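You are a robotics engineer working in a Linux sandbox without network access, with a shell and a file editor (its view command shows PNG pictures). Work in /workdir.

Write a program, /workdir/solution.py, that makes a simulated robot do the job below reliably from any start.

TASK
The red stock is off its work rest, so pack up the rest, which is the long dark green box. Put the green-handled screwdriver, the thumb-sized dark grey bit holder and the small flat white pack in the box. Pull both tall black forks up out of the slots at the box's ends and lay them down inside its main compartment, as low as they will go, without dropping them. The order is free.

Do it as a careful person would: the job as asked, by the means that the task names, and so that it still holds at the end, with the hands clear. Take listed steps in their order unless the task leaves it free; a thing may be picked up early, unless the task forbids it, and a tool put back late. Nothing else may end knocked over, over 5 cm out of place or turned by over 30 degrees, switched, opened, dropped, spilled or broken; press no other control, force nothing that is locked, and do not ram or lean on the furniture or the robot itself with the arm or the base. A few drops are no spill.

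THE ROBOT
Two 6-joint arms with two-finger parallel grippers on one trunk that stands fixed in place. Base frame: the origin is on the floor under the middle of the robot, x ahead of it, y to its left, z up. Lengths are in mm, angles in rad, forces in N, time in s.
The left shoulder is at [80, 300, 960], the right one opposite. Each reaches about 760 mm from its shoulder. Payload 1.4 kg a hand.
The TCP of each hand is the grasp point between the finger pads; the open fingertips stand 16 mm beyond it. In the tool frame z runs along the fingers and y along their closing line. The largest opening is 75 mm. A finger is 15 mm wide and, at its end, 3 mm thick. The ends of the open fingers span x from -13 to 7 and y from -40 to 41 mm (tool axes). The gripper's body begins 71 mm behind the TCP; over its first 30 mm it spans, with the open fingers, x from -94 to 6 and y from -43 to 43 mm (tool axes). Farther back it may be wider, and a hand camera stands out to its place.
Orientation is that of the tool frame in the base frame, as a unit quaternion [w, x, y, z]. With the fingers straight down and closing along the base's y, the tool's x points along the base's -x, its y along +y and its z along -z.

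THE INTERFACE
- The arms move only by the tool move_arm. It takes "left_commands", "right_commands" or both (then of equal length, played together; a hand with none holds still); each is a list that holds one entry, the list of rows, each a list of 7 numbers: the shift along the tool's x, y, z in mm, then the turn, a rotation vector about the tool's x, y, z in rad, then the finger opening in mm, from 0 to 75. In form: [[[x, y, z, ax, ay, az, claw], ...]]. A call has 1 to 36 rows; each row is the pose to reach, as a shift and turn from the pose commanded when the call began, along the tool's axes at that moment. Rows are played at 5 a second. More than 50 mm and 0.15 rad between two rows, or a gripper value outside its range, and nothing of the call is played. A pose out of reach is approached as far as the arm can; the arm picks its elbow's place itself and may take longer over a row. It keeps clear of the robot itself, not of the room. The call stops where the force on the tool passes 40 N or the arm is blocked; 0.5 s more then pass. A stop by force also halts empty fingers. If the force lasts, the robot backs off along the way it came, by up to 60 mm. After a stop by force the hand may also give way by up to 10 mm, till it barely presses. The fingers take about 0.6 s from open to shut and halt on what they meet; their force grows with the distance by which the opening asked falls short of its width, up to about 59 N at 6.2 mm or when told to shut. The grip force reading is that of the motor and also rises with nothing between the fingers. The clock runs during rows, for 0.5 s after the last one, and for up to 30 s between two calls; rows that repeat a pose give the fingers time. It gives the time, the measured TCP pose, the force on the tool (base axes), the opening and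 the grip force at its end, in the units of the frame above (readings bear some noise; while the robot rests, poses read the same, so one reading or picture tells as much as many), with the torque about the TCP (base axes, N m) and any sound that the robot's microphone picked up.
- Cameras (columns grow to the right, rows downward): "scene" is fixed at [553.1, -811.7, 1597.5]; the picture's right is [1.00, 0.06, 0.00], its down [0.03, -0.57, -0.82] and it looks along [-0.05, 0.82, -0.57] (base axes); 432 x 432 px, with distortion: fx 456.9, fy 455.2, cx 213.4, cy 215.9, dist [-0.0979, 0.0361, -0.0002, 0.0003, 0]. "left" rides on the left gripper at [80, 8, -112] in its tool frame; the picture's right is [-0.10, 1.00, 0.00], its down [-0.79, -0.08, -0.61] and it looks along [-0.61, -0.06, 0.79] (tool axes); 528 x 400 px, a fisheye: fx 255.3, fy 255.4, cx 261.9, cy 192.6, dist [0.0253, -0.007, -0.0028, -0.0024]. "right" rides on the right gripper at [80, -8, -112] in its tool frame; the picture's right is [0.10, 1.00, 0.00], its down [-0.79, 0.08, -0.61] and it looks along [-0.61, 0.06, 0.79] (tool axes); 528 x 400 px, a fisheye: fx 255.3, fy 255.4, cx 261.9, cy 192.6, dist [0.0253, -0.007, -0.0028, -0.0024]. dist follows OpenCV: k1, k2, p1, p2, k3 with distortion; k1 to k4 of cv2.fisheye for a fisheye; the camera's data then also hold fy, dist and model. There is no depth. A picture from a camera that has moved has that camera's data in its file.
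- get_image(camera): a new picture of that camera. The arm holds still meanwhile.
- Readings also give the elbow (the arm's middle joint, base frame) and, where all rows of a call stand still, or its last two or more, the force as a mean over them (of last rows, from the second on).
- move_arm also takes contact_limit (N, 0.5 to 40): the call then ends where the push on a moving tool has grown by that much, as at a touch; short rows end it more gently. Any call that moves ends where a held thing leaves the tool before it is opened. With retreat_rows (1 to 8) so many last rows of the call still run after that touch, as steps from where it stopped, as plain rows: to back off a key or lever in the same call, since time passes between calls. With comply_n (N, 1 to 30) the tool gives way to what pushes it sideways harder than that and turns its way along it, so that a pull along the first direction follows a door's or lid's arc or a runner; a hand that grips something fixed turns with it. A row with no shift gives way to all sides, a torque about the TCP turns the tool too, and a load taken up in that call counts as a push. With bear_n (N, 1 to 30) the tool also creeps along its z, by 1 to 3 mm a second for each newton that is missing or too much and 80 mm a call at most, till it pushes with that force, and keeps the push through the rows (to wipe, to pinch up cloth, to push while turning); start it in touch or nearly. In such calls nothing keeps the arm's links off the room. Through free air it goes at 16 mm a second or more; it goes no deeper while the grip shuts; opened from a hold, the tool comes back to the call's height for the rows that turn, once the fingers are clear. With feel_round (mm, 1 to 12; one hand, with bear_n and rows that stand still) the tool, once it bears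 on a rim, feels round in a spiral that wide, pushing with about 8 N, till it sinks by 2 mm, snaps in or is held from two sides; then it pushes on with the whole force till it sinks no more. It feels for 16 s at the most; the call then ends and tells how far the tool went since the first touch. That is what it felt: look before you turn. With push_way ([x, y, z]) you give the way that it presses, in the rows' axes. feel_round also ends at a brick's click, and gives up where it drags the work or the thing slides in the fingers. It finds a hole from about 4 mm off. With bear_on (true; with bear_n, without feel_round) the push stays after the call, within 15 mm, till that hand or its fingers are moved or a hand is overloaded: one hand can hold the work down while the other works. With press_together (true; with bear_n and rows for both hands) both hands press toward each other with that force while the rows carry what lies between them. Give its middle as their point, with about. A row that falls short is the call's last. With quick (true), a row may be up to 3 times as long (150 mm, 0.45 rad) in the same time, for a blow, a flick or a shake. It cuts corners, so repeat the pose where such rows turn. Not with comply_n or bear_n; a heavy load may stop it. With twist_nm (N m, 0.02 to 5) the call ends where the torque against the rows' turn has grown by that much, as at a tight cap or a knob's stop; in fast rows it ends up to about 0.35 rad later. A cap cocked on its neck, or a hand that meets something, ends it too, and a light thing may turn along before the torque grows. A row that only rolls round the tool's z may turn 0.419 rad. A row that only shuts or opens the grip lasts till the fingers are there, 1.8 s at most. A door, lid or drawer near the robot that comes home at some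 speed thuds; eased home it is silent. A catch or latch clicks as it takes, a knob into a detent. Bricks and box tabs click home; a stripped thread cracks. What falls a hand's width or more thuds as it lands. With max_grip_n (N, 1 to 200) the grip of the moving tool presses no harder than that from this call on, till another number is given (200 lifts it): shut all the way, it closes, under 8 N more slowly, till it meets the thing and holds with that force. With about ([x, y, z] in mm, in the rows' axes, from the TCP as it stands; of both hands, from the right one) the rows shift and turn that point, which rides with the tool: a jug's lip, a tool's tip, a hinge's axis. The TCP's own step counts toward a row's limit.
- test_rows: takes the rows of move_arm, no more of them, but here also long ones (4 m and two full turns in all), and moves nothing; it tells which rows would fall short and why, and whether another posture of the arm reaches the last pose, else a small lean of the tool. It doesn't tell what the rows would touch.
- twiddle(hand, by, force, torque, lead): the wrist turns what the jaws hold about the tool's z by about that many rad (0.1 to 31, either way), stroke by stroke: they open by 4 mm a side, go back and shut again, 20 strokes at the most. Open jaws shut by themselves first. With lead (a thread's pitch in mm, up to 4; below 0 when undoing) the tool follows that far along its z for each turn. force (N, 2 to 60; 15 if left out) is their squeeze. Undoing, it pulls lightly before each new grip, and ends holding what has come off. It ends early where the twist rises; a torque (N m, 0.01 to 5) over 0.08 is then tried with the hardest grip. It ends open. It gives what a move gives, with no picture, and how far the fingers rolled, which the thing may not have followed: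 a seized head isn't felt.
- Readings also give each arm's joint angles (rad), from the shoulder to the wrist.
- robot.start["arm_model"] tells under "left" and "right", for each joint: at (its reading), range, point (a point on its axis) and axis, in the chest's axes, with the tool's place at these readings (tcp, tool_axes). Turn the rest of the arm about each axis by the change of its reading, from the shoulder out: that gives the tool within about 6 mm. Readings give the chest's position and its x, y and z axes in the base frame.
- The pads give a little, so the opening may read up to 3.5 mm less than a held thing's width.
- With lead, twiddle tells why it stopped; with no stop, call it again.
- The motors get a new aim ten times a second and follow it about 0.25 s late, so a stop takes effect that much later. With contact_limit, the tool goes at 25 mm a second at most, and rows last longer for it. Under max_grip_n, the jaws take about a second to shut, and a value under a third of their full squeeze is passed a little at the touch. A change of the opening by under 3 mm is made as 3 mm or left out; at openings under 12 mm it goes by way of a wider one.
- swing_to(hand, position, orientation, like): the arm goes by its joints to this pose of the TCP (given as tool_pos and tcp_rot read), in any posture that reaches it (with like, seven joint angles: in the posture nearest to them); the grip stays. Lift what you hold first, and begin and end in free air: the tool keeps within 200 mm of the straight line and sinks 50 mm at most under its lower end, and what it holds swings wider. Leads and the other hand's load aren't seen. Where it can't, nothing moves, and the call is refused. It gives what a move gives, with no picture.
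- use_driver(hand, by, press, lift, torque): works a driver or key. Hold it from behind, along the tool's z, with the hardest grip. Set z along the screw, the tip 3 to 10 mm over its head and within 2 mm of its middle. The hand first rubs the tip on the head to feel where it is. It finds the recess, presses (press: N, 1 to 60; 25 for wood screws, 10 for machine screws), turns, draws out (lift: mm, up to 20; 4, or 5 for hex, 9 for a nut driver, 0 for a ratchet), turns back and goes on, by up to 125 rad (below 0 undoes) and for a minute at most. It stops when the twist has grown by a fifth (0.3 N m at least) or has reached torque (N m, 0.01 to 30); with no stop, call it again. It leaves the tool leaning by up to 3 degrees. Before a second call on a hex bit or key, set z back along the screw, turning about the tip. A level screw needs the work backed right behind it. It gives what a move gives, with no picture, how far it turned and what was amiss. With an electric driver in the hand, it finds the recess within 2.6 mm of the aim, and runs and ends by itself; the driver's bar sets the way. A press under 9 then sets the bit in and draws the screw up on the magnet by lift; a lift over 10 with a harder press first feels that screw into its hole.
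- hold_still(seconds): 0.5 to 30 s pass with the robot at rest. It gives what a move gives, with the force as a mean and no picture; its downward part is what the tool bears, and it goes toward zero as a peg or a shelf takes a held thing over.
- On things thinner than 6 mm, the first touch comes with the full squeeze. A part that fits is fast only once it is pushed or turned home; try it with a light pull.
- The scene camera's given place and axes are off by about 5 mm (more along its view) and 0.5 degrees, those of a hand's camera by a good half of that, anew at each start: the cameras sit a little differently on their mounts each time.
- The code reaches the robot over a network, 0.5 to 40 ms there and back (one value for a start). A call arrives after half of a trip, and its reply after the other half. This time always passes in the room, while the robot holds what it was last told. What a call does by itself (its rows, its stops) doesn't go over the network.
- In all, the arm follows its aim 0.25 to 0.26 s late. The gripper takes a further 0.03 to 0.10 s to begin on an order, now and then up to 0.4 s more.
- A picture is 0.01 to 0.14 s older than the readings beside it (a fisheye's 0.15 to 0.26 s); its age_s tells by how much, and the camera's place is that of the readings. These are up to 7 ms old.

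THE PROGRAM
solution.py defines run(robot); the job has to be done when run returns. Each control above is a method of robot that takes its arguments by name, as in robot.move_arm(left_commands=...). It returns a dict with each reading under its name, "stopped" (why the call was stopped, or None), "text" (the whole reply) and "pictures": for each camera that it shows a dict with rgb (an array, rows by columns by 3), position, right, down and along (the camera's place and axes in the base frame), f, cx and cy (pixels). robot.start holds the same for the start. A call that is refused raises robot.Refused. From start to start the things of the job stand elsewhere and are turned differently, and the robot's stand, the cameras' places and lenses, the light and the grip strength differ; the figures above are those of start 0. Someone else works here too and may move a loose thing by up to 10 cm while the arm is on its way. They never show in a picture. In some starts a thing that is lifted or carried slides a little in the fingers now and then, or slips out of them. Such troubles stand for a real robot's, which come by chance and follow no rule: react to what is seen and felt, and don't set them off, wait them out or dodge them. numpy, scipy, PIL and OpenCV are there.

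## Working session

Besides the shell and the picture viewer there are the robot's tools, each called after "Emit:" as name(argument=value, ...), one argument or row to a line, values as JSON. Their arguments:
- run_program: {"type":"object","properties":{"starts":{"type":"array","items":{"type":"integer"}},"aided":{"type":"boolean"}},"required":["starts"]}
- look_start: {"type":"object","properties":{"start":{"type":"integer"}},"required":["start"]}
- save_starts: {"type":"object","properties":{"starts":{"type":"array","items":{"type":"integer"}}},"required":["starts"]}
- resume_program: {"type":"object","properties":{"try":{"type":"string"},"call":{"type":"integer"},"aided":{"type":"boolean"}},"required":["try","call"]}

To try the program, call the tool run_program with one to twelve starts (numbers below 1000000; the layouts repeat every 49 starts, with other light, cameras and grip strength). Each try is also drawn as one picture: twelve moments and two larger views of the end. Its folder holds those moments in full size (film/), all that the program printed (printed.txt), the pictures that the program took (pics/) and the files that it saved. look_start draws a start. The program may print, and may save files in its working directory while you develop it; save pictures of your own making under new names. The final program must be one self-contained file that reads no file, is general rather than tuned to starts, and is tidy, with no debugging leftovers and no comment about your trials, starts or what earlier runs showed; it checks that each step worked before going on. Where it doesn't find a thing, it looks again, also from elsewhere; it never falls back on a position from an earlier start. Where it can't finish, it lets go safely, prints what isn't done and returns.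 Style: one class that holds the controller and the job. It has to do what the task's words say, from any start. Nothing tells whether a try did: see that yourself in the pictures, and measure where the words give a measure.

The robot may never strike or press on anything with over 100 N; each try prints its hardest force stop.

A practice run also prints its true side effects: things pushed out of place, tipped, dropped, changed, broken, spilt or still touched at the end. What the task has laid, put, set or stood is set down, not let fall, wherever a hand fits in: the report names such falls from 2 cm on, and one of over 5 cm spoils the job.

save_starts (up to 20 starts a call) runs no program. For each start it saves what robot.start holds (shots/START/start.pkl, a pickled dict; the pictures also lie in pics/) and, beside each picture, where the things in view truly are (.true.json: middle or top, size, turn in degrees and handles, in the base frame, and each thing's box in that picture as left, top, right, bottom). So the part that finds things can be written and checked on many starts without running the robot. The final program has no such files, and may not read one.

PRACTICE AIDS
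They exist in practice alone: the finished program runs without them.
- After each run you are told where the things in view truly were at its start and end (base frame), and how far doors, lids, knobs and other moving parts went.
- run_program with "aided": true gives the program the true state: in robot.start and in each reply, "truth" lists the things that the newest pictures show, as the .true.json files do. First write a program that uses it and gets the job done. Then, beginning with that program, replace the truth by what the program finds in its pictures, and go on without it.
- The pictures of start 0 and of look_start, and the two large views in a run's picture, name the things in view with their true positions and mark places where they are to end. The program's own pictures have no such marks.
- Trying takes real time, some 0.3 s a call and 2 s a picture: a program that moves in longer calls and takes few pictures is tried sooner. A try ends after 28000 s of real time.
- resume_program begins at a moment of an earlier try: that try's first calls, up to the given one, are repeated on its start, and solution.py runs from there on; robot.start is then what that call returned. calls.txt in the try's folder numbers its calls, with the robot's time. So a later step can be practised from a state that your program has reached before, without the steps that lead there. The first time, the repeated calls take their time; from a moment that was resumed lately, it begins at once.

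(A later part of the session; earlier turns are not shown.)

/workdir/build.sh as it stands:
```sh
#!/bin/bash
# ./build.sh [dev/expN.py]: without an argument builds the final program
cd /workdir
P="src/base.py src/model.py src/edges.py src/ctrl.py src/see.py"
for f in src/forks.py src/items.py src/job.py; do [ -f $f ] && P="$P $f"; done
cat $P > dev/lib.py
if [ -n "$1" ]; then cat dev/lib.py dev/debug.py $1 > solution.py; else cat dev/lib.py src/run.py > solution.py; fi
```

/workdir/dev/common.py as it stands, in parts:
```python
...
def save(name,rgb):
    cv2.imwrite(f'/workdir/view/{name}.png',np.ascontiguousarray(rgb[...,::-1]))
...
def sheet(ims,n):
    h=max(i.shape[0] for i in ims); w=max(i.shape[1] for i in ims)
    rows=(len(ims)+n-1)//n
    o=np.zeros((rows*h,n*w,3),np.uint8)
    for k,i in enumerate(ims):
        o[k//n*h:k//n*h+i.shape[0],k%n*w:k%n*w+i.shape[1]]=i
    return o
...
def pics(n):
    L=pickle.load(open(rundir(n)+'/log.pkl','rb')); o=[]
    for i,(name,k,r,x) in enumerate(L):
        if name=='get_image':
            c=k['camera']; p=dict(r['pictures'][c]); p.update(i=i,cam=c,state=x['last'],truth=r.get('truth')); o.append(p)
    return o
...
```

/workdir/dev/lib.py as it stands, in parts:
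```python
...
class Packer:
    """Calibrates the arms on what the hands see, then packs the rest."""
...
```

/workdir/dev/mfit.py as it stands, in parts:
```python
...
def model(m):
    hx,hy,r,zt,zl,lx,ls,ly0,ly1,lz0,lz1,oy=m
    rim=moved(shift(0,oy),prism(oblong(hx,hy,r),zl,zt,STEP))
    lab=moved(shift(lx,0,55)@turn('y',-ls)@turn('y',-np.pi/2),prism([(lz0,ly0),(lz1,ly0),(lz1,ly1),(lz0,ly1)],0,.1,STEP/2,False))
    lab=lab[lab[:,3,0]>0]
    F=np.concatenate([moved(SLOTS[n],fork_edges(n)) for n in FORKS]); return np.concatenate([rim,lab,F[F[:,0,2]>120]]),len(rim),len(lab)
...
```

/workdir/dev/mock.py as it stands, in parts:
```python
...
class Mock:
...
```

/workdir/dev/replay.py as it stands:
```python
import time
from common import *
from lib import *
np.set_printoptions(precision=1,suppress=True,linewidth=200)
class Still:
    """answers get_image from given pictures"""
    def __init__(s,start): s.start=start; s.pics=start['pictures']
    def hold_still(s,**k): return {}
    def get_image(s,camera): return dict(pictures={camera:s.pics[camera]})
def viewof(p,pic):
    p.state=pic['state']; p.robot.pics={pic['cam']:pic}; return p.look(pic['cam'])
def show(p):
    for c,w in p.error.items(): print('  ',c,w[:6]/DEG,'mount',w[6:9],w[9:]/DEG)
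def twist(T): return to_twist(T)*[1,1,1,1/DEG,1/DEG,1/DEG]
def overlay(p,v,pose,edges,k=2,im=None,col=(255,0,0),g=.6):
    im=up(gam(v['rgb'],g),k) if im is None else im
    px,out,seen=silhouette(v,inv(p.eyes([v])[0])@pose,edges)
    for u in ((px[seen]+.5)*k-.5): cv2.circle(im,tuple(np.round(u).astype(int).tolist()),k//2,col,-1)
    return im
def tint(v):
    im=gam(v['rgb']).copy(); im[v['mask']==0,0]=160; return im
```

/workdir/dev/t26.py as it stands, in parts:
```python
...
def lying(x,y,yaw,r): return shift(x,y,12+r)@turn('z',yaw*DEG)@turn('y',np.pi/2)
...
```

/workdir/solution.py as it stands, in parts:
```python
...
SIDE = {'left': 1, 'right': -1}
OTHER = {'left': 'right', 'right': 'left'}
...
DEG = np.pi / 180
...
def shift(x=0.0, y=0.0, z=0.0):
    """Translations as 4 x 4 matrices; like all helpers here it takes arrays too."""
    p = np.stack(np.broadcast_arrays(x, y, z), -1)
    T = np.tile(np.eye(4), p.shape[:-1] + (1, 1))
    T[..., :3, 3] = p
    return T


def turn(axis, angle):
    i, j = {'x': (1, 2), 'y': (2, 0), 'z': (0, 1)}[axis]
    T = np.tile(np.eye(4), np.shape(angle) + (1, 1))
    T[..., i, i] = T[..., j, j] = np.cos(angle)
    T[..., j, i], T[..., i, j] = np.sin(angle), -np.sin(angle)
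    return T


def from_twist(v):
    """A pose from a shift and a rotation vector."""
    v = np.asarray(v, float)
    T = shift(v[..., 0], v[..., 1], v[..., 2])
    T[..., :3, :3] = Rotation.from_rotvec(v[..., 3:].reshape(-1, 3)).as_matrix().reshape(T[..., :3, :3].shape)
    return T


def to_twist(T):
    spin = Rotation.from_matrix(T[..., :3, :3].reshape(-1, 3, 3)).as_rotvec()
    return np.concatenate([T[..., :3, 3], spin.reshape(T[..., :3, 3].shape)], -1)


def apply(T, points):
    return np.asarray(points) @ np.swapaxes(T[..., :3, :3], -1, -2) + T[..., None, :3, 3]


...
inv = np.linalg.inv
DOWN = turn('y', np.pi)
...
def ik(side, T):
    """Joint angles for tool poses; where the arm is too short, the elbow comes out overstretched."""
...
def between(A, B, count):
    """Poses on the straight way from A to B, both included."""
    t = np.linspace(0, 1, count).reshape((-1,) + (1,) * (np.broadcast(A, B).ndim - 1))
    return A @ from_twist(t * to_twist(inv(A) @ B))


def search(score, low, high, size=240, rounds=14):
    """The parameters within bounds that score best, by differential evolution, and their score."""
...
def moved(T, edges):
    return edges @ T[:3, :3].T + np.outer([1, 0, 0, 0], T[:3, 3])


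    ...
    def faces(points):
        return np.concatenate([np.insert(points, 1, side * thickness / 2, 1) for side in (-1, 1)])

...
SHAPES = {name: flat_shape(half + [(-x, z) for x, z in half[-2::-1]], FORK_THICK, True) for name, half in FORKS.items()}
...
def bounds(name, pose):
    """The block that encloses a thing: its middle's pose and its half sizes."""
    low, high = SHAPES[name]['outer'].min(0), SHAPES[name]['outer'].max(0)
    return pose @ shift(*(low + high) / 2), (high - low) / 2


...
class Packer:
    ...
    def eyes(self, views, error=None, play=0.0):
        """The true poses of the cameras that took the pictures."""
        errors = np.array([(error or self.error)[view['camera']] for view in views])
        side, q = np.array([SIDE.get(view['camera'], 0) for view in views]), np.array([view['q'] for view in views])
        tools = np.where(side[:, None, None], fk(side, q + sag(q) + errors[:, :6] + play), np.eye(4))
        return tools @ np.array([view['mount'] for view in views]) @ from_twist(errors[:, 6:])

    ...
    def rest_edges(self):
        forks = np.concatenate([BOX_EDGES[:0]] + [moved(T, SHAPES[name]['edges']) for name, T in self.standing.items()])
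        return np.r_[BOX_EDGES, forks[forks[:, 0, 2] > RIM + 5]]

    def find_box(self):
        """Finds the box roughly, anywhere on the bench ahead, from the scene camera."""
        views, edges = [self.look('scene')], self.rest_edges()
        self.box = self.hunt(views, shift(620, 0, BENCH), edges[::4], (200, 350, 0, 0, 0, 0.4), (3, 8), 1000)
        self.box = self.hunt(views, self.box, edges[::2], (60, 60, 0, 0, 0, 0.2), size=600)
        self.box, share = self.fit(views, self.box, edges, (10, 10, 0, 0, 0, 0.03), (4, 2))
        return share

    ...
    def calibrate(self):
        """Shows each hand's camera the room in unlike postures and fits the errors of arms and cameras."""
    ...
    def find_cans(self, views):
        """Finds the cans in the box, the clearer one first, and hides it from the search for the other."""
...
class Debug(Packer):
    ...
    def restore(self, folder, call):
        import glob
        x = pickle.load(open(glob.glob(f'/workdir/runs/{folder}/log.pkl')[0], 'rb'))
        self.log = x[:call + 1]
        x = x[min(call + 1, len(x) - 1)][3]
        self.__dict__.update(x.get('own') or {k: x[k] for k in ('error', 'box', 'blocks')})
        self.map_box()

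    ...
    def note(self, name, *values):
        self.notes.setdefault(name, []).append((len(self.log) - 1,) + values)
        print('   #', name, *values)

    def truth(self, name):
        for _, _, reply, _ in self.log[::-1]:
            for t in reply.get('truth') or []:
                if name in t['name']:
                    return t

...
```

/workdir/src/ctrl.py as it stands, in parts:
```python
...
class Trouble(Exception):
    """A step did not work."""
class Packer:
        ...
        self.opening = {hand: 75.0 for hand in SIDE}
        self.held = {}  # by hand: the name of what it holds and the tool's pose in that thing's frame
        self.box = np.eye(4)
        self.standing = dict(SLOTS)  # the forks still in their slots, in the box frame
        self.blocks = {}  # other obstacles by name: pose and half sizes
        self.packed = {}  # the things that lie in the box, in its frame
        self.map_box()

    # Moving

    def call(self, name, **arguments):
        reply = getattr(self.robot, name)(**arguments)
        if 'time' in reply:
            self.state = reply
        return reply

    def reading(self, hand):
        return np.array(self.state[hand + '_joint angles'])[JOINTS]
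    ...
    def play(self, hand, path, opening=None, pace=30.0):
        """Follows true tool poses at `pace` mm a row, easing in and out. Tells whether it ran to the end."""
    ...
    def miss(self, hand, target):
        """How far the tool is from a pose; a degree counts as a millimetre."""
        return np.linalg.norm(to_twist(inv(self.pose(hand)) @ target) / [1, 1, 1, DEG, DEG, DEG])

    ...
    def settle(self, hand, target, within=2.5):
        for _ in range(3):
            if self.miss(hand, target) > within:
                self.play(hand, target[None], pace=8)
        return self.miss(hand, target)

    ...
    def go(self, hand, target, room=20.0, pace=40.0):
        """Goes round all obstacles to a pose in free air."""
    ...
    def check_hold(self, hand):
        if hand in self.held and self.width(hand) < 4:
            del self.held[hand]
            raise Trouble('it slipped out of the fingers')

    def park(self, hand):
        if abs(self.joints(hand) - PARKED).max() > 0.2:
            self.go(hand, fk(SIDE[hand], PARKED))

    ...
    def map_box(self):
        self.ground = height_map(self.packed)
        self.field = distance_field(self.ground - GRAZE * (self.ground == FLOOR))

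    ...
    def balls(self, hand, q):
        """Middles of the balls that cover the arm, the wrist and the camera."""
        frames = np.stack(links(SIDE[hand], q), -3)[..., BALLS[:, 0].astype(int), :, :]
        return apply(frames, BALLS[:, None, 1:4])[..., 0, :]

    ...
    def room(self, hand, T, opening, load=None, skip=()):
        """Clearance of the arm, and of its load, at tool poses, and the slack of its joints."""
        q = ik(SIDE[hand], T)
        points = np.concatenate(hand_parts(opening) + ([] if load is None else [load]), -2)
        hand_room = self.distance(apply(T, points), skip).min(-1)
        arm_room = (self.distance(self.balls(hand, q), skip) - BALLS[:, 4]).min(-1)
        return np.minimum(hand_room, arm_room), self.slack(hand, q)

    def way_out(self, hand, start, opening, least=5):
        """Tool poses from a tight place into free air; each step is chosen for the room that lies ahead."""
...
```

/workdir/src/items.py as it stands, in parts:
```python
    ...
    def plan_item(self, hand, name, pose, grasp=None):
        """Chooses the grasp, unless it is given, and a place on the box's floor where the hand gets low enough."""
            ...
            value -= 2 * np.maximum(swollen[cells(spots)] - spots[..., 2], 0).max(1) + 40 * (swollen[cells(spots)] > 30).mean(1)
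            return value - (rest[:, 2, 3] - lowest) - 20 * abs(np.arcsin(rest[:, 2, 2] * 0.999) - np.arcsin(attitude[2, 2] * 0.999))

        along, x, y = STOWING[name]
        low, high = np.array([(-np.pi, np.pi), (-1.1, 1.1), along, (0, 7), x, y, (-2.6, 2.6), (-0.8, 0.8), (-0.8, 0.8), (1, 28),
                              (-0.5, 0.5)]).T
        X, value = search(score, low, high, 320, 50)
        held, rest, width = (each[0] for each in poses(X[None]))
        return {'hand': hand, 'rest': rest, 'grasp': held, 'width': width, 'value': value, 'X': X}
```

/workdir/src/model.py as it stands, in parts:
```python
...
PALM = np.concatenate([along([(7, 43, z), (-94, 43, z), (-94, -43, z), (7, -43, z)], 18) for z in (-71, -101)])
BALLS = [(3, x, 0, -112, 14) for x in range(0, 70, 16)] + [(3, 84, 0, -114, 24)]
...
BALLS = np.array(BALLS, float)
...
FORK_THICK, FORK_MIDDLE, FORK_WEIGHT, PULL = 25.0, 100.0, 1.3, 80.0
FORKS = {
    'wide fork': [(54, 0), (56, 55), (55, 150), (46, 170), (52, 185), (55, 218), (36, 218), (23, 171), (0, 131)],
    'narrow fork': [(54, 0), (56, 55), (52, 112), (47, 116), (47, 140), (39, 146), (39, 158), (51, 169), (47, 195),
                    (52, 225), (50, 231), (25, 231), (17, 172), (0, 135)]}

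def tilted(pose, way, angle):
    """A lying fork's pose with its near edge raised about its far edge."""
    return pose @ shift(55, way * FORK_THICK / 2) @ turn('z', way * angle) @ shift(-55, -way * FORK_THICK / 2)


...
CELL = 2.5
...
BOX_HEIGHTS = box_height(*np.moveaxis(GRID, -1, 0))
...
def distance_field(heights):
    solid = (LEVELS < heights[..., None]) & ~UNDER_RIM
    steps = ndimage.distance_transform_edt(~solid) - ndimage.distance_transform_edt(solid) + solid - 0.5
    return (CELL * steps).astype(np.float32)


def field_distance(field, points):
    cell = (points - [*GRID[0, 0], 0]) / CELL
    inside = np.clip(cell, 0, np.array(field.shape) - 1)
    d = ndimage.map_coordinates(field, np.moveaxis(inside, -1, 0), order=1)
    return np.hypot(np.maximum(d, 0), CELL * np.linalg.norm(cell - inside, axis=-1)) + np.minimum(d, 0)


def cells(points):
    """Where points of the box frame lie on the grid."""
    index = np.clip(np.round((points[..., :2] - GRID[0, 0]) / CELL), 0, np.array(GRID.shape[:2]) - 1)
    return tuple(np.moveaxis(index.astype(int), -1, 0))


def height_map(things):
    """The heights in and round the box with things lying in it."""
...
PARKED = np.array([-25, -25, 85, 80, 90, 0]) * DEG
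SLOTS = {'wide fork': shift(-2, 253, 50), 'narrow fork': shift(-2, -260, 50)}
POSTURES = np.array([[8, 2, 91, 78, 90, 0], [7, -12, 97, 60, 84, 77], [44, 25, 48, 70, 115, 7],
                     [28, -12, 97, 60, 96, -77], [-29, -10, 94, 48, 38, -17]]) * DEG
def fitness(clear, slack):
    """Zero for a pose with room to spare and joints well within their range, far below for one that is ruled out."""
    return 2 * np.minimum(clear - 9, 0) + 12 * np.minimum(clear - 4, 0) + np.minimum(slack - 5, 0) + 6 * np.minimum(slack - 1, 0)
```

```bash
cd /workdir; cat > src/hands.py <<'E'

    # Taking and putting

    def holder(self, name):
        return next((hand for hand, (thing, _) in self.held.items() if thing == name), None)

    def approach(self, hand, target, opening):
        """Goes to where the way into a tight place begins, and gives that way."""
        way = self.way_out(hand, target, opening)[::-1]
        self.go(hand, way[0])
        self.settle(hand, way[0], 4)
        return way

    def withdraw(self, hand, least=4):
        self.follow(hand, self.way_out(hand, self.pose(hand), self.width(hand), least)[1:], give_up=40)

    def take(self, hand, name, pose, grasp, opening, locate):
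        """Closes a hand on a thing, after a last look at it from close by."""
        self.grip(hand, opening)
        way = self.approach(hand, pose @ grasp, opening)
        seen = locate([self.look(hand)])
        way = seen @ inv(pose) @ way
        if np.linalg.norm((way[-1] - pose @ grasp)[:3, 3]) > 12:
            raise Trouble('it is no longer where it was')
        if not self.follow(hand, way[1:]) or self.settle(hand, way[-1]) > 7:
            raise Trouble('the hand does not get to it')
        width = self.grip(hand, 0, max_grip_n=200 if name in FORKS else 30)
        if not -6 < width - np.ptp(SHAPES[name]['outer'] @ grasp[:3, 1]) < 3:
            self.grip(hand, opening)
            raise Trouble('the fingers did not close on it')
        self.held[hand] = name, grasp

    def lower(self, hand, target):
        """Brings a held thing down into the box, once it is seen that the box is still there."""
        way = self.approach(hand, target, self.width(hand))
        if self.check_box([self.look(hand)]) > 6:
            raise Trouble('the box has moved')
        self.follow(hand, way[1:])
        if self.settle(hand, way[-1]) > 14:
            raise Trouble('something is in the way in the box')
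        self.check_hold(hand)

    def check_box(self, views):
        """Tells how far the box is from where it was taken to be, and takes it to be there from now on."""
        views = views + [self.look('scene')]
        box, share = self.fit(views, self.box, self.rest_edges(), (5, 5, 0, 0, 0, 0.01))
        self.note('check box', share, to_twist(inv(self.box) @ box))
        moved_by = np.linalg.norm(apply(box - self.box, [[0, -250, 0], [0, 250, 0]]), axis=1).max()
        if moved_by > 4:
            self.box = box
        return moved_by
E
cat > src/forks.py <<'E'

    # The forks

    def resting_places(self, name, way):
        """The lowest poses in the box's empty half, from the near wall to the far one, in which a fork lies with its
        prongs toward `way` times y, even if it lands a little off; and a cost for the height of each."""
        shape = SHAPES[name]
        points = np.r_[shape['outer'], shape['inner']] - [0, 0, FORK_MIDDLE]
        roll, pitch = np.mgrid[-8:17:4, -18:18.1:1.5].reshape(2, -1) * DEG
        tilts = turn('x', pitch) @ turn('y', roll) @ turn('x', -way * np.pi / 2)
        ground = height_map({thing: pose for thing, pose in self.packed.items() if thing != 'screwdriver'})
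        swollen, walls = ndimage.maximum_filter(ground, 5), distance_field(BOX_HEIGHTS)
        found = {}
        for yaw in np.arange(-12, 13, 4) * DEG:
            turned = turn('z', yaw) @ tilts
            offsets = apply(turned, points)
            i, j = cells(offsets)
            for x, y in itertools.product(range(-20, 41, 10), range(-130, -59, 5)):
                at = i + int(x / CELL), j + int(y / CELL)
                heights = (swollen[at] - offsets[..., 2]).max(1)
                leaning = [(heights + off * turned[:, 2, 0]).argmin() for off in (-8, 8)]
                cost = (2 * heights + offsets[..., 2].max(1))[leaning].max() / 2 + 10 * abs(yaw)
                if cost < found.get(x, (200,))[0]:
                    heights = (ground[at] - offsets[..., 2]).max(1)
                    best = heights.argmin()
                    pose = shift(x, y, heights[best]) @ turned[best] @ shift(z=-FORK_MIDDLE)
                    swept = apply(shift(z=8) @ tilted(pose, way, np.arange(0, 50, 15) * DEG), shape['outer'])
                    cost += 4 * max(8 - field_distance(walls, swept[swept[..., 2] > 28]).min(), 0)
                    if cost < found.get(x, (200,))[0]:
                        found[x] = cost, pose
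        return [np.array([found[x][k] for x in sorted(found)]) for k in (1, 0)]

    def grasp_fitness(self, hand, name, grasps):
        """Whether the pads lie well on a fork, the palm clears it, and it can be pulled like that if this hand is to."""
        shape = SHAPES[name]
        pads = apply(grasps, [[-3, 0, 10], [-3, 0, -5]])[:, :, None, ::2]
        inset, inner = (np.linalg.norm(pads - shape[part][:, ::2], axis=-1).min(-1) for part in ('outer', 'inner'))
        value = 2 * np.minimum((inset * np.sign(9 - inner)).min(1) - 12, 0)
        value += 4 * np.minimum(-70 - apply(grasps, PALM)[..., 0].max(1), 0)
        if name in self.standing and hand == PULLS[name]:
            taking = self.box @ self.standing[name] @ grasps
            stages = np.array([taking @ shift(z=-40), taking, shift(z=PULL) @ taking])
            value += fitness(*self.room(hand, stages, 60.0, skip=[name])).min(0)
        return value

    def plan_release(self, hand, name, places, grasp=None):
        """Chooses one of the places, the grasp unless it is given, and the way to lay a fork down.

        No hand fits over a flat fork that far out. So its far edge is set down first; then the jaws open and
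        the near edge rides down the lower finger, which goes as deep as the wall allows."""
        rests, costs = places
        way, half = np.sign(rests[0, 1, 2]), np.array(FORKS[name], float)
        flank = half[:half[:, 1].argmax() + 1]

        def poses(X):
            which, up, out, dip, first, last = X[:, :6].T
            rest = self.box @ rests[which.astype(int)]
            held = edge_grasp(up, out, dip) if grasp is None else grasp + 0 * rest
            touch = tilted(rest, way, first) @ held
            crossing = held[:, 2, 3] - (held[:, 0, 3] + 54) * held[:, 2, 2] / held[:, 0, 2]
            edge = shift(-np.interp(crossing, flank[:, 1], flank[:, 0]), way * FORK_THICK / 2, crossing)
            free = from_twist(np.c_[0 * X[:, :3], X[:, 6:]]) @ touch
            free[:, :3, 3] = (tilted(rest, way, last) @ edge)[:, :3, 3]
            return held, touch, free @ shift(3, -way * 37.5, -16)

        def score(X):
            held, touch, free = poses(X)
            stages = np.array([shift(z=20) @ touch, touch, between(touch, free, 3)[1], free, free @ shift(z=-15)])
            openings = np.array([25, 25, 50, 75, 75])[:, None]
            value = fitness(*self.room(hand, stages, openings, skip=[name])).min(0)
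            value += self.grasp_fitness(hand, name, held) if grasp is None else 0
            return (value - costs[X[:, 0].astype(int)] - X[:, 5] / DEG - X[:, 4] / DEG / 10
                    - 3 * np.linalg.norm(X[:, 6:], axis=1))

        low = [0, 40, 22, -30 * DEG, 15 * DEG, 4 * DEG] + [-0.4] * 3
        high = [len(rests) - 0.01, 160, 42, 45 * DEG, 65 * DEG, 50 * DEG] + [0.4] * 3
        X, value = search(score, low, high, 240, 36)
        held, touch, free = (T[0] for T in poses(X[None]))
        self.note('release', name, hand, way, value, X * np.r_[1, 1, 1, [1 / DEG] * 6], apply(rests[int(X[0])], [[0, 0, 100]]))
        return {'hand': hand, 'rest': rests[int(X[0])], 'grasp': held, 'touch': touch, 'free': free, 'value': value,
                'excess': -value - costs.min()}

    def pull(self, hand, name, grasp):
        """Takes a fork by its near edge and draws it straight up out of its slot."""
        def locate(views):
            box, share = self.fit(views, self.box, self.rest_edges(), (3, 3, 2, 0, 0, 0.005))
            self.note('slot', share, to_twist(inv(self.box) @ box))
            return box @ self.standing[name]

        self.take(hand, name, self.box @ self.standing[name], grasp, 60.0, locate)
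        start = self.pose(hand)
        for _ in range(20):
            risen = self.pose(hand)[2, 3] - start[2, 3]
            if risen > PULL - 6:
                del self.standing[name]
                return
            self.follow(hand, [shift(z=min(risen + 14, PULL)) @ start])
        raise Trouble('it does not come out of its slot')

    def locate_held(self, hand, views):
        """Measures how a fork sits in the fingers, and tells how far that is from what was thought."""
        name, grasp = self.held[hand]
        edges = moved(inv(grasp), SHAPES[name]['edges'])
        pose, share = self.fit(views, self.pose(hand), edges, (4, 1, 4, 0.01, 0.1, 0.01))
        self.note('held', share, to_twist(inv(self.pose(hand)) @ pose) * np.r_[1, 1, 1, [1 / DEG] * 3])
        self.held[hand] = name, grasp @ inv(pose) @ self.pose(hand)
        return self.miss(hand, pose)

    def hand_over(self, giver, grasp):
        """Passes a fork to the other hand, which takes it by its other edge."""
        taker, (name, given) = OTHER[giver], self.held[giver]
        flip = turn('z', np.pi)

        def poses(X):
            return (self.box @ shift(*X[:, :3].T) @ turn('z', X[:, 3] - SIDE[giver] * np.pi / 2) @ turn('y', X[:, 4])
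                    @ turn('x', X[:, 5]) @ shift(z=-FORK_MIDDLE))

        def score(X):
            value, arms = -np.linalg.norm(X[:, :3] - [-40, 0, 150], axis=1) / 20, []
            for hand, T, load in ((giver, poses(X) @ given, self.load(giver)), (taker, poses(X) @ flip @ grasp, None)):
                clear, slack = self.room(hand, np.array([T, T @ shift(z=-60)]), 75.0, load)
                value += fitness(clear - 25, slack - 8).min(0)
                arms.append(self.balls(hand, ik(SIDE[hand], T)))
            apart = np.linalg.norm(arms[0][:, :, None] - arms[1][:, None], axis=-1) - BALLS[:, 4] - BALLS[:, 4:]
            return value + np.minimum(apart.min((1, 2)) - 40, 0)

        X, value = search(score, (-260, -250, 130, -1, -1, -2), (40, 250, 350, 1, 1, 2), 240, 30)
        self.note('hand over', value, X * np.r_[1, 1, 1, [1 / DEG] * 3])
        meeting = poses(X[None])[0] @ given
        self.go(giver, meeting)
        self.settle(giver, meeting, 4)
        pose = self.pose(giver) @ inv(given) @ flip
        self.blocks[name] = bounds(name, pose)

        def locate(views):
            seen, share = self.fit(views, pose, SHAPES[name]['edges'], (4, 4, 4, 0.02, 0.02, 0.02))
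            self.note('offered', share, to_twist(inv(pose) @ seen) * np.r_[1, 1, 1, [1 / DEG] * 3])
            return seen

        self.take(taker, name, pose, grasp, 75.0, locate)
        del self.held[giver]
        for hand in (taker, giver):
            self.play(hand, self.pose(hand)[None])
        self.grip(giver, 75)
        self.follow(giver, self.pose(giver) @ shift(z=[-20, -40, -60, -80]), give_up=40)
        self.blocks[name] = bounds(name, self.pose(taker) @ inv(grasp))
        self.park(giver)
        del self.blocks[name]

    def pack_fork(self, name):
        ways = [self.resting_places(name, way) for way in (1, -1)]
        ways = [places for places in ways if len(places[1]) and places[1].min() < min(p[1].min(initial=200) for p in ways) + 20]

        def best(hand, grasp=None):
            return max((self.plan_release(hand, name, places, grasp) for places in ways), key=lambda plan: plan['value'])

        if name in self.standing:
            hand = PULLS[name]
            self.park(OTHER[hand])
            plan = best(hand)
            grasp = plan['grasp']
            if plan['excess'] > 45:
                X, _ = search(lambda X: self.grasp_fitness(hand, name, edge_grasp(*X.T)) - abs(X[:, 0] - FORK_MIDDLE) / 20,
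                              (60, 30, 0), (160, 42, 0.6))
                grasp = edge_grasp(*X)
            self.pull(hand, name, grasp)
        hand = self.holder(name)
        self.locate_held(hand, [self.look(hand), self.look('scene')])
        plan = best(hand, self.held[hand][1])
        if plan['excess'] > 55:
            self.hand_over(hand, best(OTHER[hand])['grasp'])
            hand = OTHER[hand]
            self.locate_held(hand, [self.look(hand), self.look('scene')])
            plan = best(hand, self.held[hand][1])
        self.lower(hand, plan['touch'])
        self.look(hand); self.look('scene'); self.where('fork', 'range box')
        del self.held[hand]
        self.follow(hand, between(self.pose(hand), plan['free'], 7)[1:], 75, give_up=25)
        self.settle(hand, plan['free'], 4)
        self.look(hand); self.look('scene'); self.where('fork', 'range box')
        self.follow(hand, plan['free'] @ shift(z=[-8, -16]))
        self.packed[name] = plan['rest']
        self.map_box()
        self.withdraw(hand)
        self.look(hand); self.look('scene'); self.where('fork', 'range box', 'degreaser', 'oil ', 'driver')
E
cat >> src/items.py <<'E'

    def pack_item(self, name):
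        if not self.holder(name):
            pose = self.find_item(name)
            self.blocks[name] = bounds(name, pose)
            plans = []
            for hand in sorted(SIDE, key=lambda hand: -SIDE[hand] * pose[1, 3]):
                if all(plan['value'] < -20 for plan in plans):
                    plans.append(self.plan_item(hand, name, pose))
            plan = max(plans, key=lambda plan: plan['value'])
            hand = plan['hand']
            self.park(OTHER[hand])
            self.take(hand, name, pose, plan['grasp'], plan['width'] + 26, lambda views: self.refine_item(name, views, pose))
            del self.blocks[name]
            self.follow(hand, shift(z=[12, 24]) @ self.pose(hand))
            self.withdraw(hand, 0)
        self.lower(hand, self.box @ plan['rest'] @ plan['grasp'])
        self.look(hand)
        del self.held[hand]
        self.follow(hand, self.pose(hand)[None], self.width(hand) + 4)
        self.grip(hand, plan['width'] + 14)
        self.packed[name] = shift(z=-plan['X'][9]) @ plan['rest']
        self.follow(hand, self.pose(hand) @ shift(z=[-12]))
        self.map_box()
        self.withdraw(hand)
        self.look(hand); self.look('scene'); self.where('driver', 'pack', 'holder', 'range box', 'degreaser', 'oil ')
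E
python3 - <<'E'
s=open('src/model.py').read()
s=s.replace('''def tilted(''','''def edge_grasp(up, out, dip):
    """The tool's pose in a fork's frame when it reaches in over the near edge and holds the fork by its faces."""
    return shift(-out, 0, up) @ turn('y', dip - np.pi / 2) @ DOWN


def tilted(''')
s=s.replace("POSTURES = ","PULLS = {'wide fork': 'left', 'narrow fork': 'right'}\nPOSTURES = ")
open('src/model.py','w').write(s)
s=open('src/items.py').read()
s=s.replace("        return {'hand': hand, 'rest': rest, 'grasp': held, 'width'","        self.note('item', name, hand, value, X * [57.3, 57.3, 1, 1, 1, 1, 57.3, 57.3, 57.3, 1, 57.3])\n        return {'hand': hand, 'rest': rest, 'grasp': held, 'width'")
open('src/items.py','w').write(s)
s=open('src/ctrl.py').read()
s=s.replace("    # Moving\n","    def note(self, *a): pass\n    def where(self, *a): pass\n\n    # Moving\n")
open('src/ctrl.py','w').write(s)
s=open('build.sh').read()
s=s.replace("for f in src/forks.py","for f in src/hands.py src/forks.py")
open('build.sh','w').write(s)
E
cat > dev/exp5.py <<'E'


TRUE = {'screwdriver': 'green hex driver', 'bit holder': 'grey bit holder', 'pack': 'white patch pack'}


class Aided(Debug):
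    def find_item(self, name):
        self.look('scene')
        t = self.truth(TRUE[name]); c = np.array(t['centre'])
        c[:2] += self.box[:2, 3] - self.truth('range box')['centre'][:2]
        if name == 'screwdriver':
            return shift(c[0] + 31, c[1], 912.5) @ turn('y', -np.pi / 2)
        return shift(c[0], c[1], 900) @ turn('z', (t['yaw'] + 90) * DEG) @ SHAPES[name]['lies'][0][0]

    def refine_item(self, name, views, pose):
        attitude, edges = SHAPES[name]['lies'][0]
        ground = pose @ inv(attitude)
        spin = 0 if name == 'bit holder' else 1
        seen = self.hunt(views, ground, edges, (15, 15, 0, 0, 0, 0.3 * spin), size=64)
        seen, share = self.fit(views, seen, edges, (3, 3, 1, 0, 0, 0.1 * spin), (4, 2))
        self.note('refine', name, share, to_twist(inv(ground) @ seen) * [1, 1, 1, 57.3, 57.3, 57.3])
        return seen @ attitude

    def keep_out(self):
        self.blocks = dict(strip=(self.box @ shift(-220), np.array([85, 400, 55])), left=(self.box @ shift(0, 700), np.array([300, 350, 100])), right=(self.box @ shift(0, -750), np.array([300, 350, 100])))

    def survey(p):
        p.note('box', p.find_box(), to_twist(p.box))
        p.keep_out()
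        for h in SIDE:
            T = p.pose(h); p.play(h, [shift(-15, 0, max(1010 - T[2, 3], 0)) @ T])
        p.park('right')
        views, share = p.calibrate()
        p.note('cal', share, to_twist(p.box), {k: np.r_[e[:6] / DEG, e[6:9]] for k, e in p.error.items()})
        p.keep_out()
        p.find_cans([v for v, e in zip(views, inv(p.box) @ p.eyes(views)) if e[0, 3] > -340])
        p.note('cans', {k: (T[:3, 3], np.arctan2(T[1, 2], T[0, 2]) / DEG) for k, T in p.packed.items()})


def run(robot):
    p = Aided(robot)
    try:
        if robot.start['time'] > 1:
            p.restore('010_*', 50)
            p.packed = {'degreaser': shift(24.8, 1.6, 38) @ turn('z', 26 * DEG) @ turn('y', np.pi / 2), 'oil can': shift(0, 112.5, 42.9) @ turn('z', -93 * DEG) @ turn('y', np.pi / 2)}
            p.keep_out(); p.map_box()
        else:
            p.survey()
        p.pack_item('screwdriver')
        for name in FORKS:
            p.pack_fork(name)
        p.pack_item('pack')
        p.pack_item('bit holder')
        for hand in SIDE:
            p.park(hand)
    except Exception:
        traceback.print_exc()
    p.dump()
E
./build.sh dev/exp5.py
cat > dev/mockrun.py <<'E'
import sys,os; sys.path.insert(0,'/workdir/dev')
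from mock import *
from t26 import lying
g={}; exec(compile(open('/workdir/solution.py').read(),'/workdir/solution.py','exec'),g)
class M(g['Aided']):
    def survey(p):
        p.box=shift(*p.truth('range box')['centre'][:2],900); p.keep_out()
        for h in SIDE: p.state[h+'_joint angles']=p.robot.st[h+'_joint angles']=list(np.insert(PARKED,2,0))
        p.packed={'degreaser':lying(24.8,1.6,26,26),'oil can':lying(0,112.5,-93,30.5)}; p.map_box()
    def look(p,c): return None
    def where(p,*a): pass
    def fit(p,views,pose,*a,**k): return pose,1.
    def hunt(p,views,pose,*a,**k): return pose
    def grip(p,hand,opening,**k):
        w=super().grip(hand,opening,**k)
        if opening==0: w=p.state[hand+'_grip_width']=p.expect
        return w
    def take(p,hand,name,pose,grasp,*a):
        p.expect=np.ptp(SHAPES[name]['outer']@grasp[:3,1])-1; return super().take(hand,name,pose,grasp,*a)
    def call(p,name,**k):
        r=g['Packer'].call(p,name,**k); return r
    def follow(p,hand,path,*a,**k):
        c,s=p.room(hand,np.array(path),p.width(hand),p.load(hand),['strip']); print('   follow',hand,np.round(c).astype(int),'slack %.0f'%s.min(),'%.0fs'%(time.time()-p.clock)); return super().follow(hand,path,*a,**k)
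    def dump(p): pass
import time
g['Aided']=M
for n in sys.argv[1:]: print('START',n); g['run'](Mock(int(n)))
E
cd dev; (OMP_NUM_THREADS=1 python3 mockrun.py 14 > /tmp/a0 2>&1 & OMP_NUM_THREADS=1 python3 mockrun.py 11 > /tmp/a1 2>&1; wait); cat /tmp/a0 /tmp/a1 | grep -v 'follow [a-z]* \[ *-*[0-9]*\] ' | cut -c1-200
```

```text
Traceback (most recent call last):
  File "/workdir/solution.py", line 1260, in run
    p.pack_item('bit holder')
    ~~~~~~~~~~~^^^^^^^^^^^^^^
  File "/workdir/solution.py", line 1138, in pack_item
    self.follow(hand, shift(z=[12, 24]) @ self.pose(hand))
    ~~~~~~~~~~~^^^^^^^^^^^^^^^^^^^^^^^^^^^^^^^^^^^^^^^^^^^
  File "/workdir/dev/mockrun.py", line 23, in follow
    c,s=p.room(hand,np.array(path),p.width(hand),p.load(hand),['strip']); print('   follow',hand,np.round(c).astype(int),'slack %.0f'%s.min(),'%.0fs'%(time.time()-p.clock)); return super().follow(hand
                                                                                                                                                                                     ~~~~~~~~~~~~~~^^^^^
  File "/workdir/solution.py", line 561, in follow
    self.play(hand, T[None], opening, pace)
    ~~~~~~~~~^^^^^^^^^^^^^^^^^^^^^^^^^^^^^^
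  File "/workdir/solution.py", line 534, in play
    raise Trouble(f'the {hand} arm does not reach that far')
Trouble: the left arm does not reach that far
START 14
   # item screwdriver left -16.896279379898665 [ 65.9   2.    4.9   6.4   3.8 -96.2  77.3 -15.  -42.4   8.2  -0.1]
   # refine screwdriver 1.0 [0. 0. 0. 0. 0. 0.]
   follow left [50 39 28 18 13 13 10] slack 10 12s
   follow left [10 11] slack 12 12s
   follow left [26 39 50 63 64] slack 9 16s
   # check box 1.0 [0. 0. 0. 0. 0. 0.]
   follow left [28 22 16 12  5] slack 5 21s
   follow left [12 17 23 30] slack 8 25s
   # release wide fork left 1.0 -84.84552772161574 [  4.7 141.3  38.   21.1  25.5   4.   -4.2  17.4  -6.5] [[  20.  -110.    52.7]]
   # release wide fork left -1.0 -292.77191603733553 [  7.  125.7  42.   -7.2  19.    4.    4.9  14.2 -16.8] [[ 40.  -70.   90.5]]
   # slot 1.0 [0. 0. 0. 0. 0. 0.]
   follow left [22 18 17 17 17 17 18] slack 49 62s
   # held 1.0 [ 0.  0. -0.  0.  0.  0.]
   # release wide fork left 1.0 -84.79941314149586 [  4.5 160.   22.  -30.   25.3   4.   -1.9  16.7  -7.6] [[  20.  -110.    52.7]]
   # release wide fork left -1.0 -664.5031424087709 [  1.9  44.4  30.  -11.1  19.4   4.    0.1  -3.2  -5.9] [[-10.  -95.   57.5]]
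   # check box 1.0 [0. 0. 0. 0. 0. 0.]
   follow left [36 31 24 18  9] slack 32 81s
   follow left [15 16 18 20 24 27] slack 6 81s
   follow left [8 9] slack 9 81s
   follow left [10 19 27 35] slack 8 83s
   # release narrow fork right 1.0 -128.2984115752392 [  1.8 101.8  37.1   9.8  23.9  13.2  22.4  20.6  22.9] [[ -10.  -115.    77.9]]
   # release narrow fork right -1.0 -117.57176370762714 [ 3.9 92.5 36.1 17.7 26.5  4.  -7.2 16.   7.6] [[ 10.  -85.   86.7]]
   # slot 1.0 [0. 0. 0. 0. 0. 0.]
   follow right [20 17 17 17 17 17 16] slack 57 109s
   # held 1.0 [ 0.  0. -0.  0. -0. -0.]
   # release narrow fork right 1.0 -217.1319114225537 [  2.  128.8  42.   45.   15.    4.   11.2   6.8  -2.4] [[ -10.  -115.    77.9]]
   # release narrow fork right -1.0 -117.56468052476245 [  3.7 160.   42.   35.7  26.5   4.   -6.   17.3   6. ] [[ 10.  -85.   86.7]]
   # check box 1.0 [0. 0. 0. 0. 0. 0.]
   follow right [34 28 21 13 -1] slack 4 124s
   follow right [13 15 16 17 18 21] slack 3 124s
   follow right [9 9] slack 6 124s
   follow right [15 24 33 41] slack 7 126s
   # item pack right -13.558448370557425 [ -14.7   37.5   16.     0.3  -65.  -178.8    5.5    6.1    0.4    1.    19.7]
   # refine pack 1.0 [-0. -0.  0.  0.  0.  0.]
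   follow right [23 15 13 13 13] slack 17 133s
   follow right [18 30] slack 21 133s
   follow right [36 41 45 49 53] slack 10 134s
   # check box 1.0 [0. 0. 0. 0. 0. 0.]
   follow right [19 15 15 14 11  8  5] slack 5 137s
   follow right [ 4  8 18 25] slack 11 140s
   # item bit holder right -103.24524225783068 [ 64.5  50.3   0.5   6.8 -85.  -73.1  38.4  -6.5  -6.8   3.3   2.9]
   # item bit holder left -6.117571337398548 [-93.1  26.4   6.    7.  -64.8 153.    0.2   0.3  -0.9   1.4   6.3]
   # refine bit holder 1.0 [0. 0. 0. 0. 0. 0.]
   follow left [26 17 12 12 12 12] slack 6 152s
   follow left [20 23] slack -22 152s
START 11
   # item screwdriver left -124.6307757283629 [ -2.   18.1   7.7   7.  -45.  -75.  -44.6 -42.  -45.8  20.4   1.3]
   # item screwdriver right -16.11261865291066 [ 59.4  49.6  -0.7   7.   26.  -79.8  49.9  -8.6 -10.6   7.1  -0.5]
   # refine screwdriver 1.0 [0. 0. 0. 0. 0. 0.]
   follow right [46 36 26 17 13 13  6] slack 45 20s
   follow right [21 33] slack 41 20s
   follow right [44 55 65 67 67] slack 43 23s
   # check box 1.0 [0. 0. 0. 0. 0. 0.]
   follow right [24 22 19 14  9] slack 5 29s
   follow right [ 8 14 19 23] slack 8 32s
   # release wide fork left 1.0 -194.31043889089946 [  0.5 150.5  35.9  20.3  19.5   4.5 -11.   -1.1   5.4] [[ -20. -110.   50.]]
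   # release wide fork left -1.0 -1053.228991770848 [  1.1  77.9  22.  -19.9  17.6   4.   -9.8 -19.4 -21. ] [[-10.  -95.   57.5]]
   # slot 1.0 [0. 0. 0. 0. 0. 0.]
   follow left [18 17 17 17 17 13] slack 57 74s
   # held 1.0 [ 0.  0.  0.  0. -0.  0.]
   # release wide fork left 1.0 -484.8199495469913 [ 0.  68.2 35.  30.6 19.3  4.  -5.5  3.9 -1.2] [[ -20. -110.   50.]]
   # release wide fork left -1.0 -1916.8676495251848 [  1.9 134.1  40.   16.3  15.    4.   -0.    0.1  -0. ] [[-10.  -95.   57.5]]
   # release wide fork right 1.0 -85.1620909770276 [  4.7 146.3  33.7  -9.9  26.    4.   -5.6  22.9   4.7] [[  20.  -110.    52.7]]
   # release wide fork right -1.0 -85.119586531378 [ 4.6 48.2 22.  -4.2 23.5  4.  -1.5 18.   7.3] [[  20.  -100.    55.4]]
   # hand over -8.371370345555274 [-128.7   43.3  239.7  -11.1  -14.8   51.2]
   # offered 1.0 [-0.  0. -0.  0.  0.  0.]
   follow right [25 25 25 25 25] slack 15 110s
   follow left [16 17 24 17] slack 9 110s
   # held 1.0 [ 0.  0.  0.  0. -0. -0.]
   # release wide fork right 1.0 -107.42384883682541 [  0.3  50.4  40.7 -24.4  49.4  23.3 -20.3  12.3   9.5] [[ -20. -110.   50.]]
   # release wide fork right -1.0 -85.10225885527683 [ 4.9 74.2 25.3 -4.4 23.4  4.  -3.3 18.9  2.3] [[  20.  -100.    55.4]]
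   # check box 1.0 [0. 0. 0. 0. 0. 0.]
   follow right [27 23 18 13  6] slack 10 129s
   follow right [ 6  7  9 10 16 20] slack 10 129s
   follow right [11  9] slack 10 129s
   follow right [18 26 35 44] slack 11 131s
   # release narrow fork right 1.0 -111.64201969689493 [  2.9 128.8  31.2  17.6  23.5   4.    0.7  21.7   2.5] [[   0. -120.   79.]]
   # release narrow fork right -1.0 -114.26999688731736 [ 3.8 96.1 36.4 12.3 23.6  4.  -8.8 19.3 -2.4] [[ 10.  -90.   86.5]]
   # slot 1.0 [0. 0. 0. 0. 0. 0.]
   follow right [19 17 17 17 17 17 17] slack 55 158s
   # held 1.0 [ 0.  0.  0. -0. -0. -0.]
   # release narrow fork right 1.0 -111.62477276958376 [  2.7 160.   34.4 -14.6  23.3   4.   -1.8  21.7   2.3] [[   0. -120.   79.]]
   # release narrow fork right -1.0 -117.70249086315312 [  4.7 160.   37.5  -9.4  38.7   6.4 -13.5   8.5   1.1] [[ 20.  -85.   85.3]]
   # check box 1.0 [0. 0. 0. 0. 0. 0.]
   follow right [35 27 21 15  2] slack 44 172s
   follow right [16 17 19 22 22 22] slack 21 172s
   follow right [12 14] slack 22 172s
   follow right [19 26 35 43] slack 14 173s
   # item pack right -6.255626398066404 [  87.8   26.9   17.     5.8  -73.  -187.9    0.1   -0.1   -0.2    1.6   27.7]
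   # refine pack 1.0 [0. 0. 0. 0. 0. 0.]
   follow right [29 19 13 13 13] slack 16 177s
   follow right [21 33] slack 21 177s
   follow right [45 56 68 80 81] slack 11 178s
   # check box 1.0 [0. 0. 0. 0. 0. 0.]
   follow right [17 14 14 12 10  9  8] slack 6 180s
   follow right [12 21 27 32] slack 7 182s
   # item bit holder left -24.130301256288107 [-51.8  41.    6.    3.2 -56.1 149.5  -4.   -3.9  -0.3  20.6 -28.6]
   # item bit holder right -98.4334056563381 [ -9.4  45.1   5.3   0.2 -70.5  71.3  17.   -2.   -3.3   1.5  27.3]
   # refine bit holder 1.0 [-0. -0.  0.  0.  0.  0.]
   follow left [32 22 15 13 12 12 12] slack 50 189s
   follow left [23 35] slack 62 189s
   follow left [46 58 69 72 73] slack 51 190s
   # check box 1.0 [0. 0. 0. 0. 0. 0.]
   follow left [29 25 19 15  9] slack 5 191s
   follow left [11 18 25 30] slack 8 193s
```

```bash
cd /workdir; python3 - <<'E'
s=open('src/items.py').read()
s=s.replace('''            self.follow(hand, shift(z=[12, 24]) @ self.pose(hand))
            self.withdraw(hand, 0)
''','''            self.withdraw(hand)
''')
open('src/items.py','w').write(s)
E
./build.sh dev/exp5.py
```

```text
(no output)
```

Emit:
resume_program(
  try="010_start14",
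  call=50,
  aided=true,
)

```text
start 14: the program ran to its end; ended at 179 s after 26 calls; force stops 0; side effects: green driver is still touched; picture: runs/013_start14/film.png
truly, at the start (base frame, mm): green hex driver middle [421.0, 286.0, 911.0], turned -90.0 degrees; green range box middle [680.0, 110.0, 957.0], turned -90.0 degrees; grey bit holder middle [479.0, -9.0, 926.0], turned 80.0 degrees; white patch pack middle [493.0, -143.0, 925.0], turned 45.0 degrees; narrow rest fork middle [678.0, -150.0, 1065.0], turned -90.0 degrees; wide rest fork middle [678.0, 363.0, 1059.0], turned -90.0 degrees; yellow rag middle [490.0, 565.0, 946.0], its own corners [[479.0, 496.0, 933.0], [476.0, 615.0, 902.0], [509.0, 614.0, 901.0], [538.0, 538.0, 972.0]], 42% lying open; bore solvent bottle middle [500.0, 550.0, 940.0], turned -90.0 degrees; top tool unit drawer middle [612.0, 515.0, 779.0], slid to 0.0 (shut 0.0, open 475.0); job card middle [672.0, 680.0, 900.0], its own corners [[631.0, 741.0, 900.0], [637.0, 615.0, 900.0], [713.0, 619.0, 900.0], [707.0, 745.0, 900.0]], 100% lying open; right counter cupboard door middle [414.0, -382.0, 511.0], turned to 0.0 degrees (shut 0.0, open 108.0); steel parts tray middle [700.0, -370.0, 909.0], turned -94.0 degrees; second tool unit drawer middle [612.0, 515.0, 635.0], slid to 0.0 (shut 0.0, open 475.0)
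truly, at the end (base frame, mm): green hex driver middle [695.0, -6.0, 997.0], turned -1.0 degrees; green range box middle [680.0, 110.0, 957.0], turned -90.0 degrees; grey bit holder middle [479.0, -9.0, 926.0], turned 80.0 degrees; white patch pack middle [493.0, -143.0, 925.0], turned 45.0 degrees; narrow rest fork middle [678.0, -150.0, 1065.0], turned -90.0 degrees; wide rest fork middle [678.0, 363.0, 1059.0], turned -90.0 degrees; white degreaser can middle [698.0, 107.0, 938.0], turned -64.0 degrees; degreaser cap middle [745.0, 130.0, 938.0], turned -64.0 degrees; gun oil spray can middle [684.0, 226.0, 942.0], turned -3.0 degrees; flat black jag case middle [756.0, 241.0, 923.0], turned -90.0 degrees; narrow yellow duster middle [1008.0, -83.0, 925.0], its own corners [[996.0, -7.0, 909.0], [978.0, -146.0, 901.0], [1023.0, -159.0, 935.0], [1044.0, -32.0, 911.0]], 73% lying open; black brush case middle [1030.0, -100.0, 917.0], turned -90.0 degrees; crumpled foil wad middle [1050.0, 100.0, 928.0], turned -90.0 degrees; steel parts tray middle [700.0, -370.0, 909.0], turned -94.0 degrees
truly, parts that move: top tool unit drawer slides from 0 (shut) to 475 (open) mm: 0 at the start, 0 to 0 on the way, 0 at the end; right counter cupboard door turns from 0 (shut) to 108 (open) degrees: 0 at the start, 0 to 0 on the way, 0 at the end; second tool unit drawer slides from 0 (shut) to 475 (open) mm: 0 at the start, 0 to 0 on the way, 0 at the end; oil spray button slides from 0 (shut) to 3 (open) mm: -0 at the start, -0 to -0 on the way, -0 at the end
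-0.2 -0.   0.  14.1]
 56   27s l n 15 at [-252.4  171.    89.7] q [ 4. 27. 68. 81. 90. -7.] F [-1.6, 0.2, 0.3] w 51.0 0.1  
 57   29s l n 4 at [-253.   171.    76.7] q [ 5. 29. 69. 80. 90. -7.] F [-1.7, 0.0, 0.5] w 51.0 0.1  
 58   30s l n 3 at [-251.8  171.9   65. ] q [ 5. 30. 70. 78. 91. -7.] F [0.4, 0.6, 1.7] w 51.0 0.1  
 59   31s l n 3 at [-252.2  172.2   53.4] q [ 4. 31. 71. 78. 90. -7.] F [0.6, -0.4, 1.0] w 51.0 0.0  
 60   32s l n 3 at [-253.   172.4   40.9] q [ 4. 32. 72. 76. 90. -8.] F [-1.0, 0.3, 1.5] w 51.0 0.0  
 61   34s l n 4 at [-252.9  172.1   27.8] q [ 5. 35. 71. 77. 91. -9.] F [-4.9, 0.4, -1.7] w 51.0 0.1  
 62   35s l n 3 at [-248.1  171.7   18.2] q [ 5. 36. 72. 75. 91. -9.] F [0.3, -0.6, 1.9] w 51.0 0.0  
 63   38s l n 3 at [-248.4  171.2   15.5] q [ 5. 36. 72. 75. 91. -9.] F [-1.9, 1.0, 0.1] w 22.7 27.2  
 64   43s l n 6 at [-251.   171.7   22.8] q [ 6. 33. 76. 72. 93. -7.] F [4.9, -0.5, 0.8] w 22.7 27.9  
 65   44s l n 4 at [-255.5  170.4   37.9] q [ 6. 28. 78. 71. 94. -6.] F [4.3, -0.2, -0.5] w 22.7 27.0  
 66   45s l n 4 at [-258.8  171.2   48.9] q [ 6. 26. 79. 71. 93. -6.] F [3.4, -1.8, -1.3] w 22.7 27.7  
 67   46s l n 4 at [-261.2  171.4   61.8] q [ 6. 24. 78. 72. 92. -7.] F [1.8, -0.7, -3.2] w 22.7 27.6  
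 68   47s l n 4 at [-261.2  173.    74.1] q [ 5. 24. 76. 75. 92. -7.] F [-0.7, -0.3, -2.5] w 22.7 27.5  
 69   49s l n 4 at [-260.2  173.3   87.3] q [ 5. 24. 73. 78. 92. -7.] F [-2.5, -0.6, -3.4] w 22.7 28.0  
 70   50s l n 3 at [-260.4  175.3   97.2] q [ 5. 24. 71. 79. 92. -7.] F [0.2, -0.2, -2.6] w 22.7 27.6  
 71   66s l n 25 at [   5.6 -101.3  104.4] q [ 25.  59.  33.  38. 103. 104.] F [-9.1, 4.2, -2.6] w 22.7 27.6  
 72   68s l n 3 at [   7.3 -101.    87.6] q [ 25.  58.  37.  35. 102. 105.] F [8.4, -4.1, 1.1] w 22.7 28.0  
 73   69s l n 3 at [   6.4 -102.1  101.2] q [ 25.  58.  35.  36. 102. 105.] F [-0.3, 0.7, -1.9] w 22.7 28.0  
 74   70s hold_still {'seconds': 0.7}
 75   72s get_image {'camera': 'left'}
 76   72s get_image {'camera': 'scene'}
   # check box 0.4664429530201342 [0.8 8.3 0.  0.  0.  0. ]
Traceback (most recent call last):
  File "solution.py", line 1255, in run
    p.pack_item('screwdriver')
    ~~~~~~~~~~~^^^^^^^^^^^^^^^
  File "solution.py", line 1139, in pack_item
    self.lower(hand, self.box @ plan['rest'] @ plan['grasp'])
    ~~~~~~~~~~^^^^^^^^^^^^^^^^^^^^^^^^^^^^^^^^^^^^^^^^^^^^^^^
  File "solution.py", line 885, in lower
    raise Trouble('the box has moved')
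<run_path>.Trouble: the box has moved
```

```bash
cd /workdir; head -8 runs/013_start14/printed.txt | cut -c1-200; cat > dev/t29.py <<'E'
from t26 import *
L=log(13); d,T=load(14); p=Packer(Still(d)); ims=[]
for pic in pics(13):
    if pic['i']<52: continue
    x=L[pic['i']][3]; p.__dict__.update(x['own']); p.box=L[55][3]['box']
    v=viewof(p,pic); im=overlay(p,v,p.box,p.rest_edges(),2)
    if 'left' in p.held: im=overlay(p,v,p.pose('left')@inv(p.held['left'][1]),SHAPES['screwdriver']['edges'],2,im,(0,255,255))
    elif pic['cam']=='left': im=overlay(p,v,*p.blocks['screwdriver'][:1]@shift(z=-31),SHAPES['screwdriver']['edges'],2,im,(0,255,255))
    print(pic['i'],pic['cam'],[ (round(s,2),twist(inv(p.box)@B)) for B,s in [p.fit([v],p.box,p.rest_edges(),(5,5,0,0,0,.01))]])
    if pic['cam']=='left': ims.append(im)
save('a',sheet(ims,1))
E
cd dev; python3 t29.py
```

```text
 51    6s get_image {'camera': 'scene'}
   # item screwdriver left -16.178499964775728 [ 34.6  -3.3  10.    6.    4.7 -90.2  83.8  -5.1 -44.9  11.    0.8]
 52   17s l n 3 at [-427.2  276.4  258.1] q [-24. -27.  87.  78.  90.   0.] F [0.3, 1.3, 1.6] w 51.0 0.0  
 53   22s l n 11 at [-252.9  173.1  101.4] q [ 3. 26. 66. 81. 91.  5.] F [-5.1, 0.7, -2.6] w 51.0 0.0  
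 54   23s hold_still {'seconds': 0.7}
 55   24s get_image {'camera': 'left'}
   # refine screwdriver 0.66 [ 5.6 -3.1 -0.2 -0.   0.  14.1]
 56   27s l n 15 at [-252.4  171.    89.7] q [ 4. 27. 68. 81. 90. -7.] F [-1.6, 0.2, 0.3] w 51.0 0.1  
55 left [(np.float64(0.75), array([ 0.2, -1.2, -0. ,  0. ,  0. , -0.4]))]
75 left [(np.float64(0.61), array([ 3.2,  0. ,  0. , -0. , -0. ,  0.1]))]
76 scene [(np.float64(0.44), array([0.8, 8.5, 0. , 0. , 0. , 0.3]))]
```

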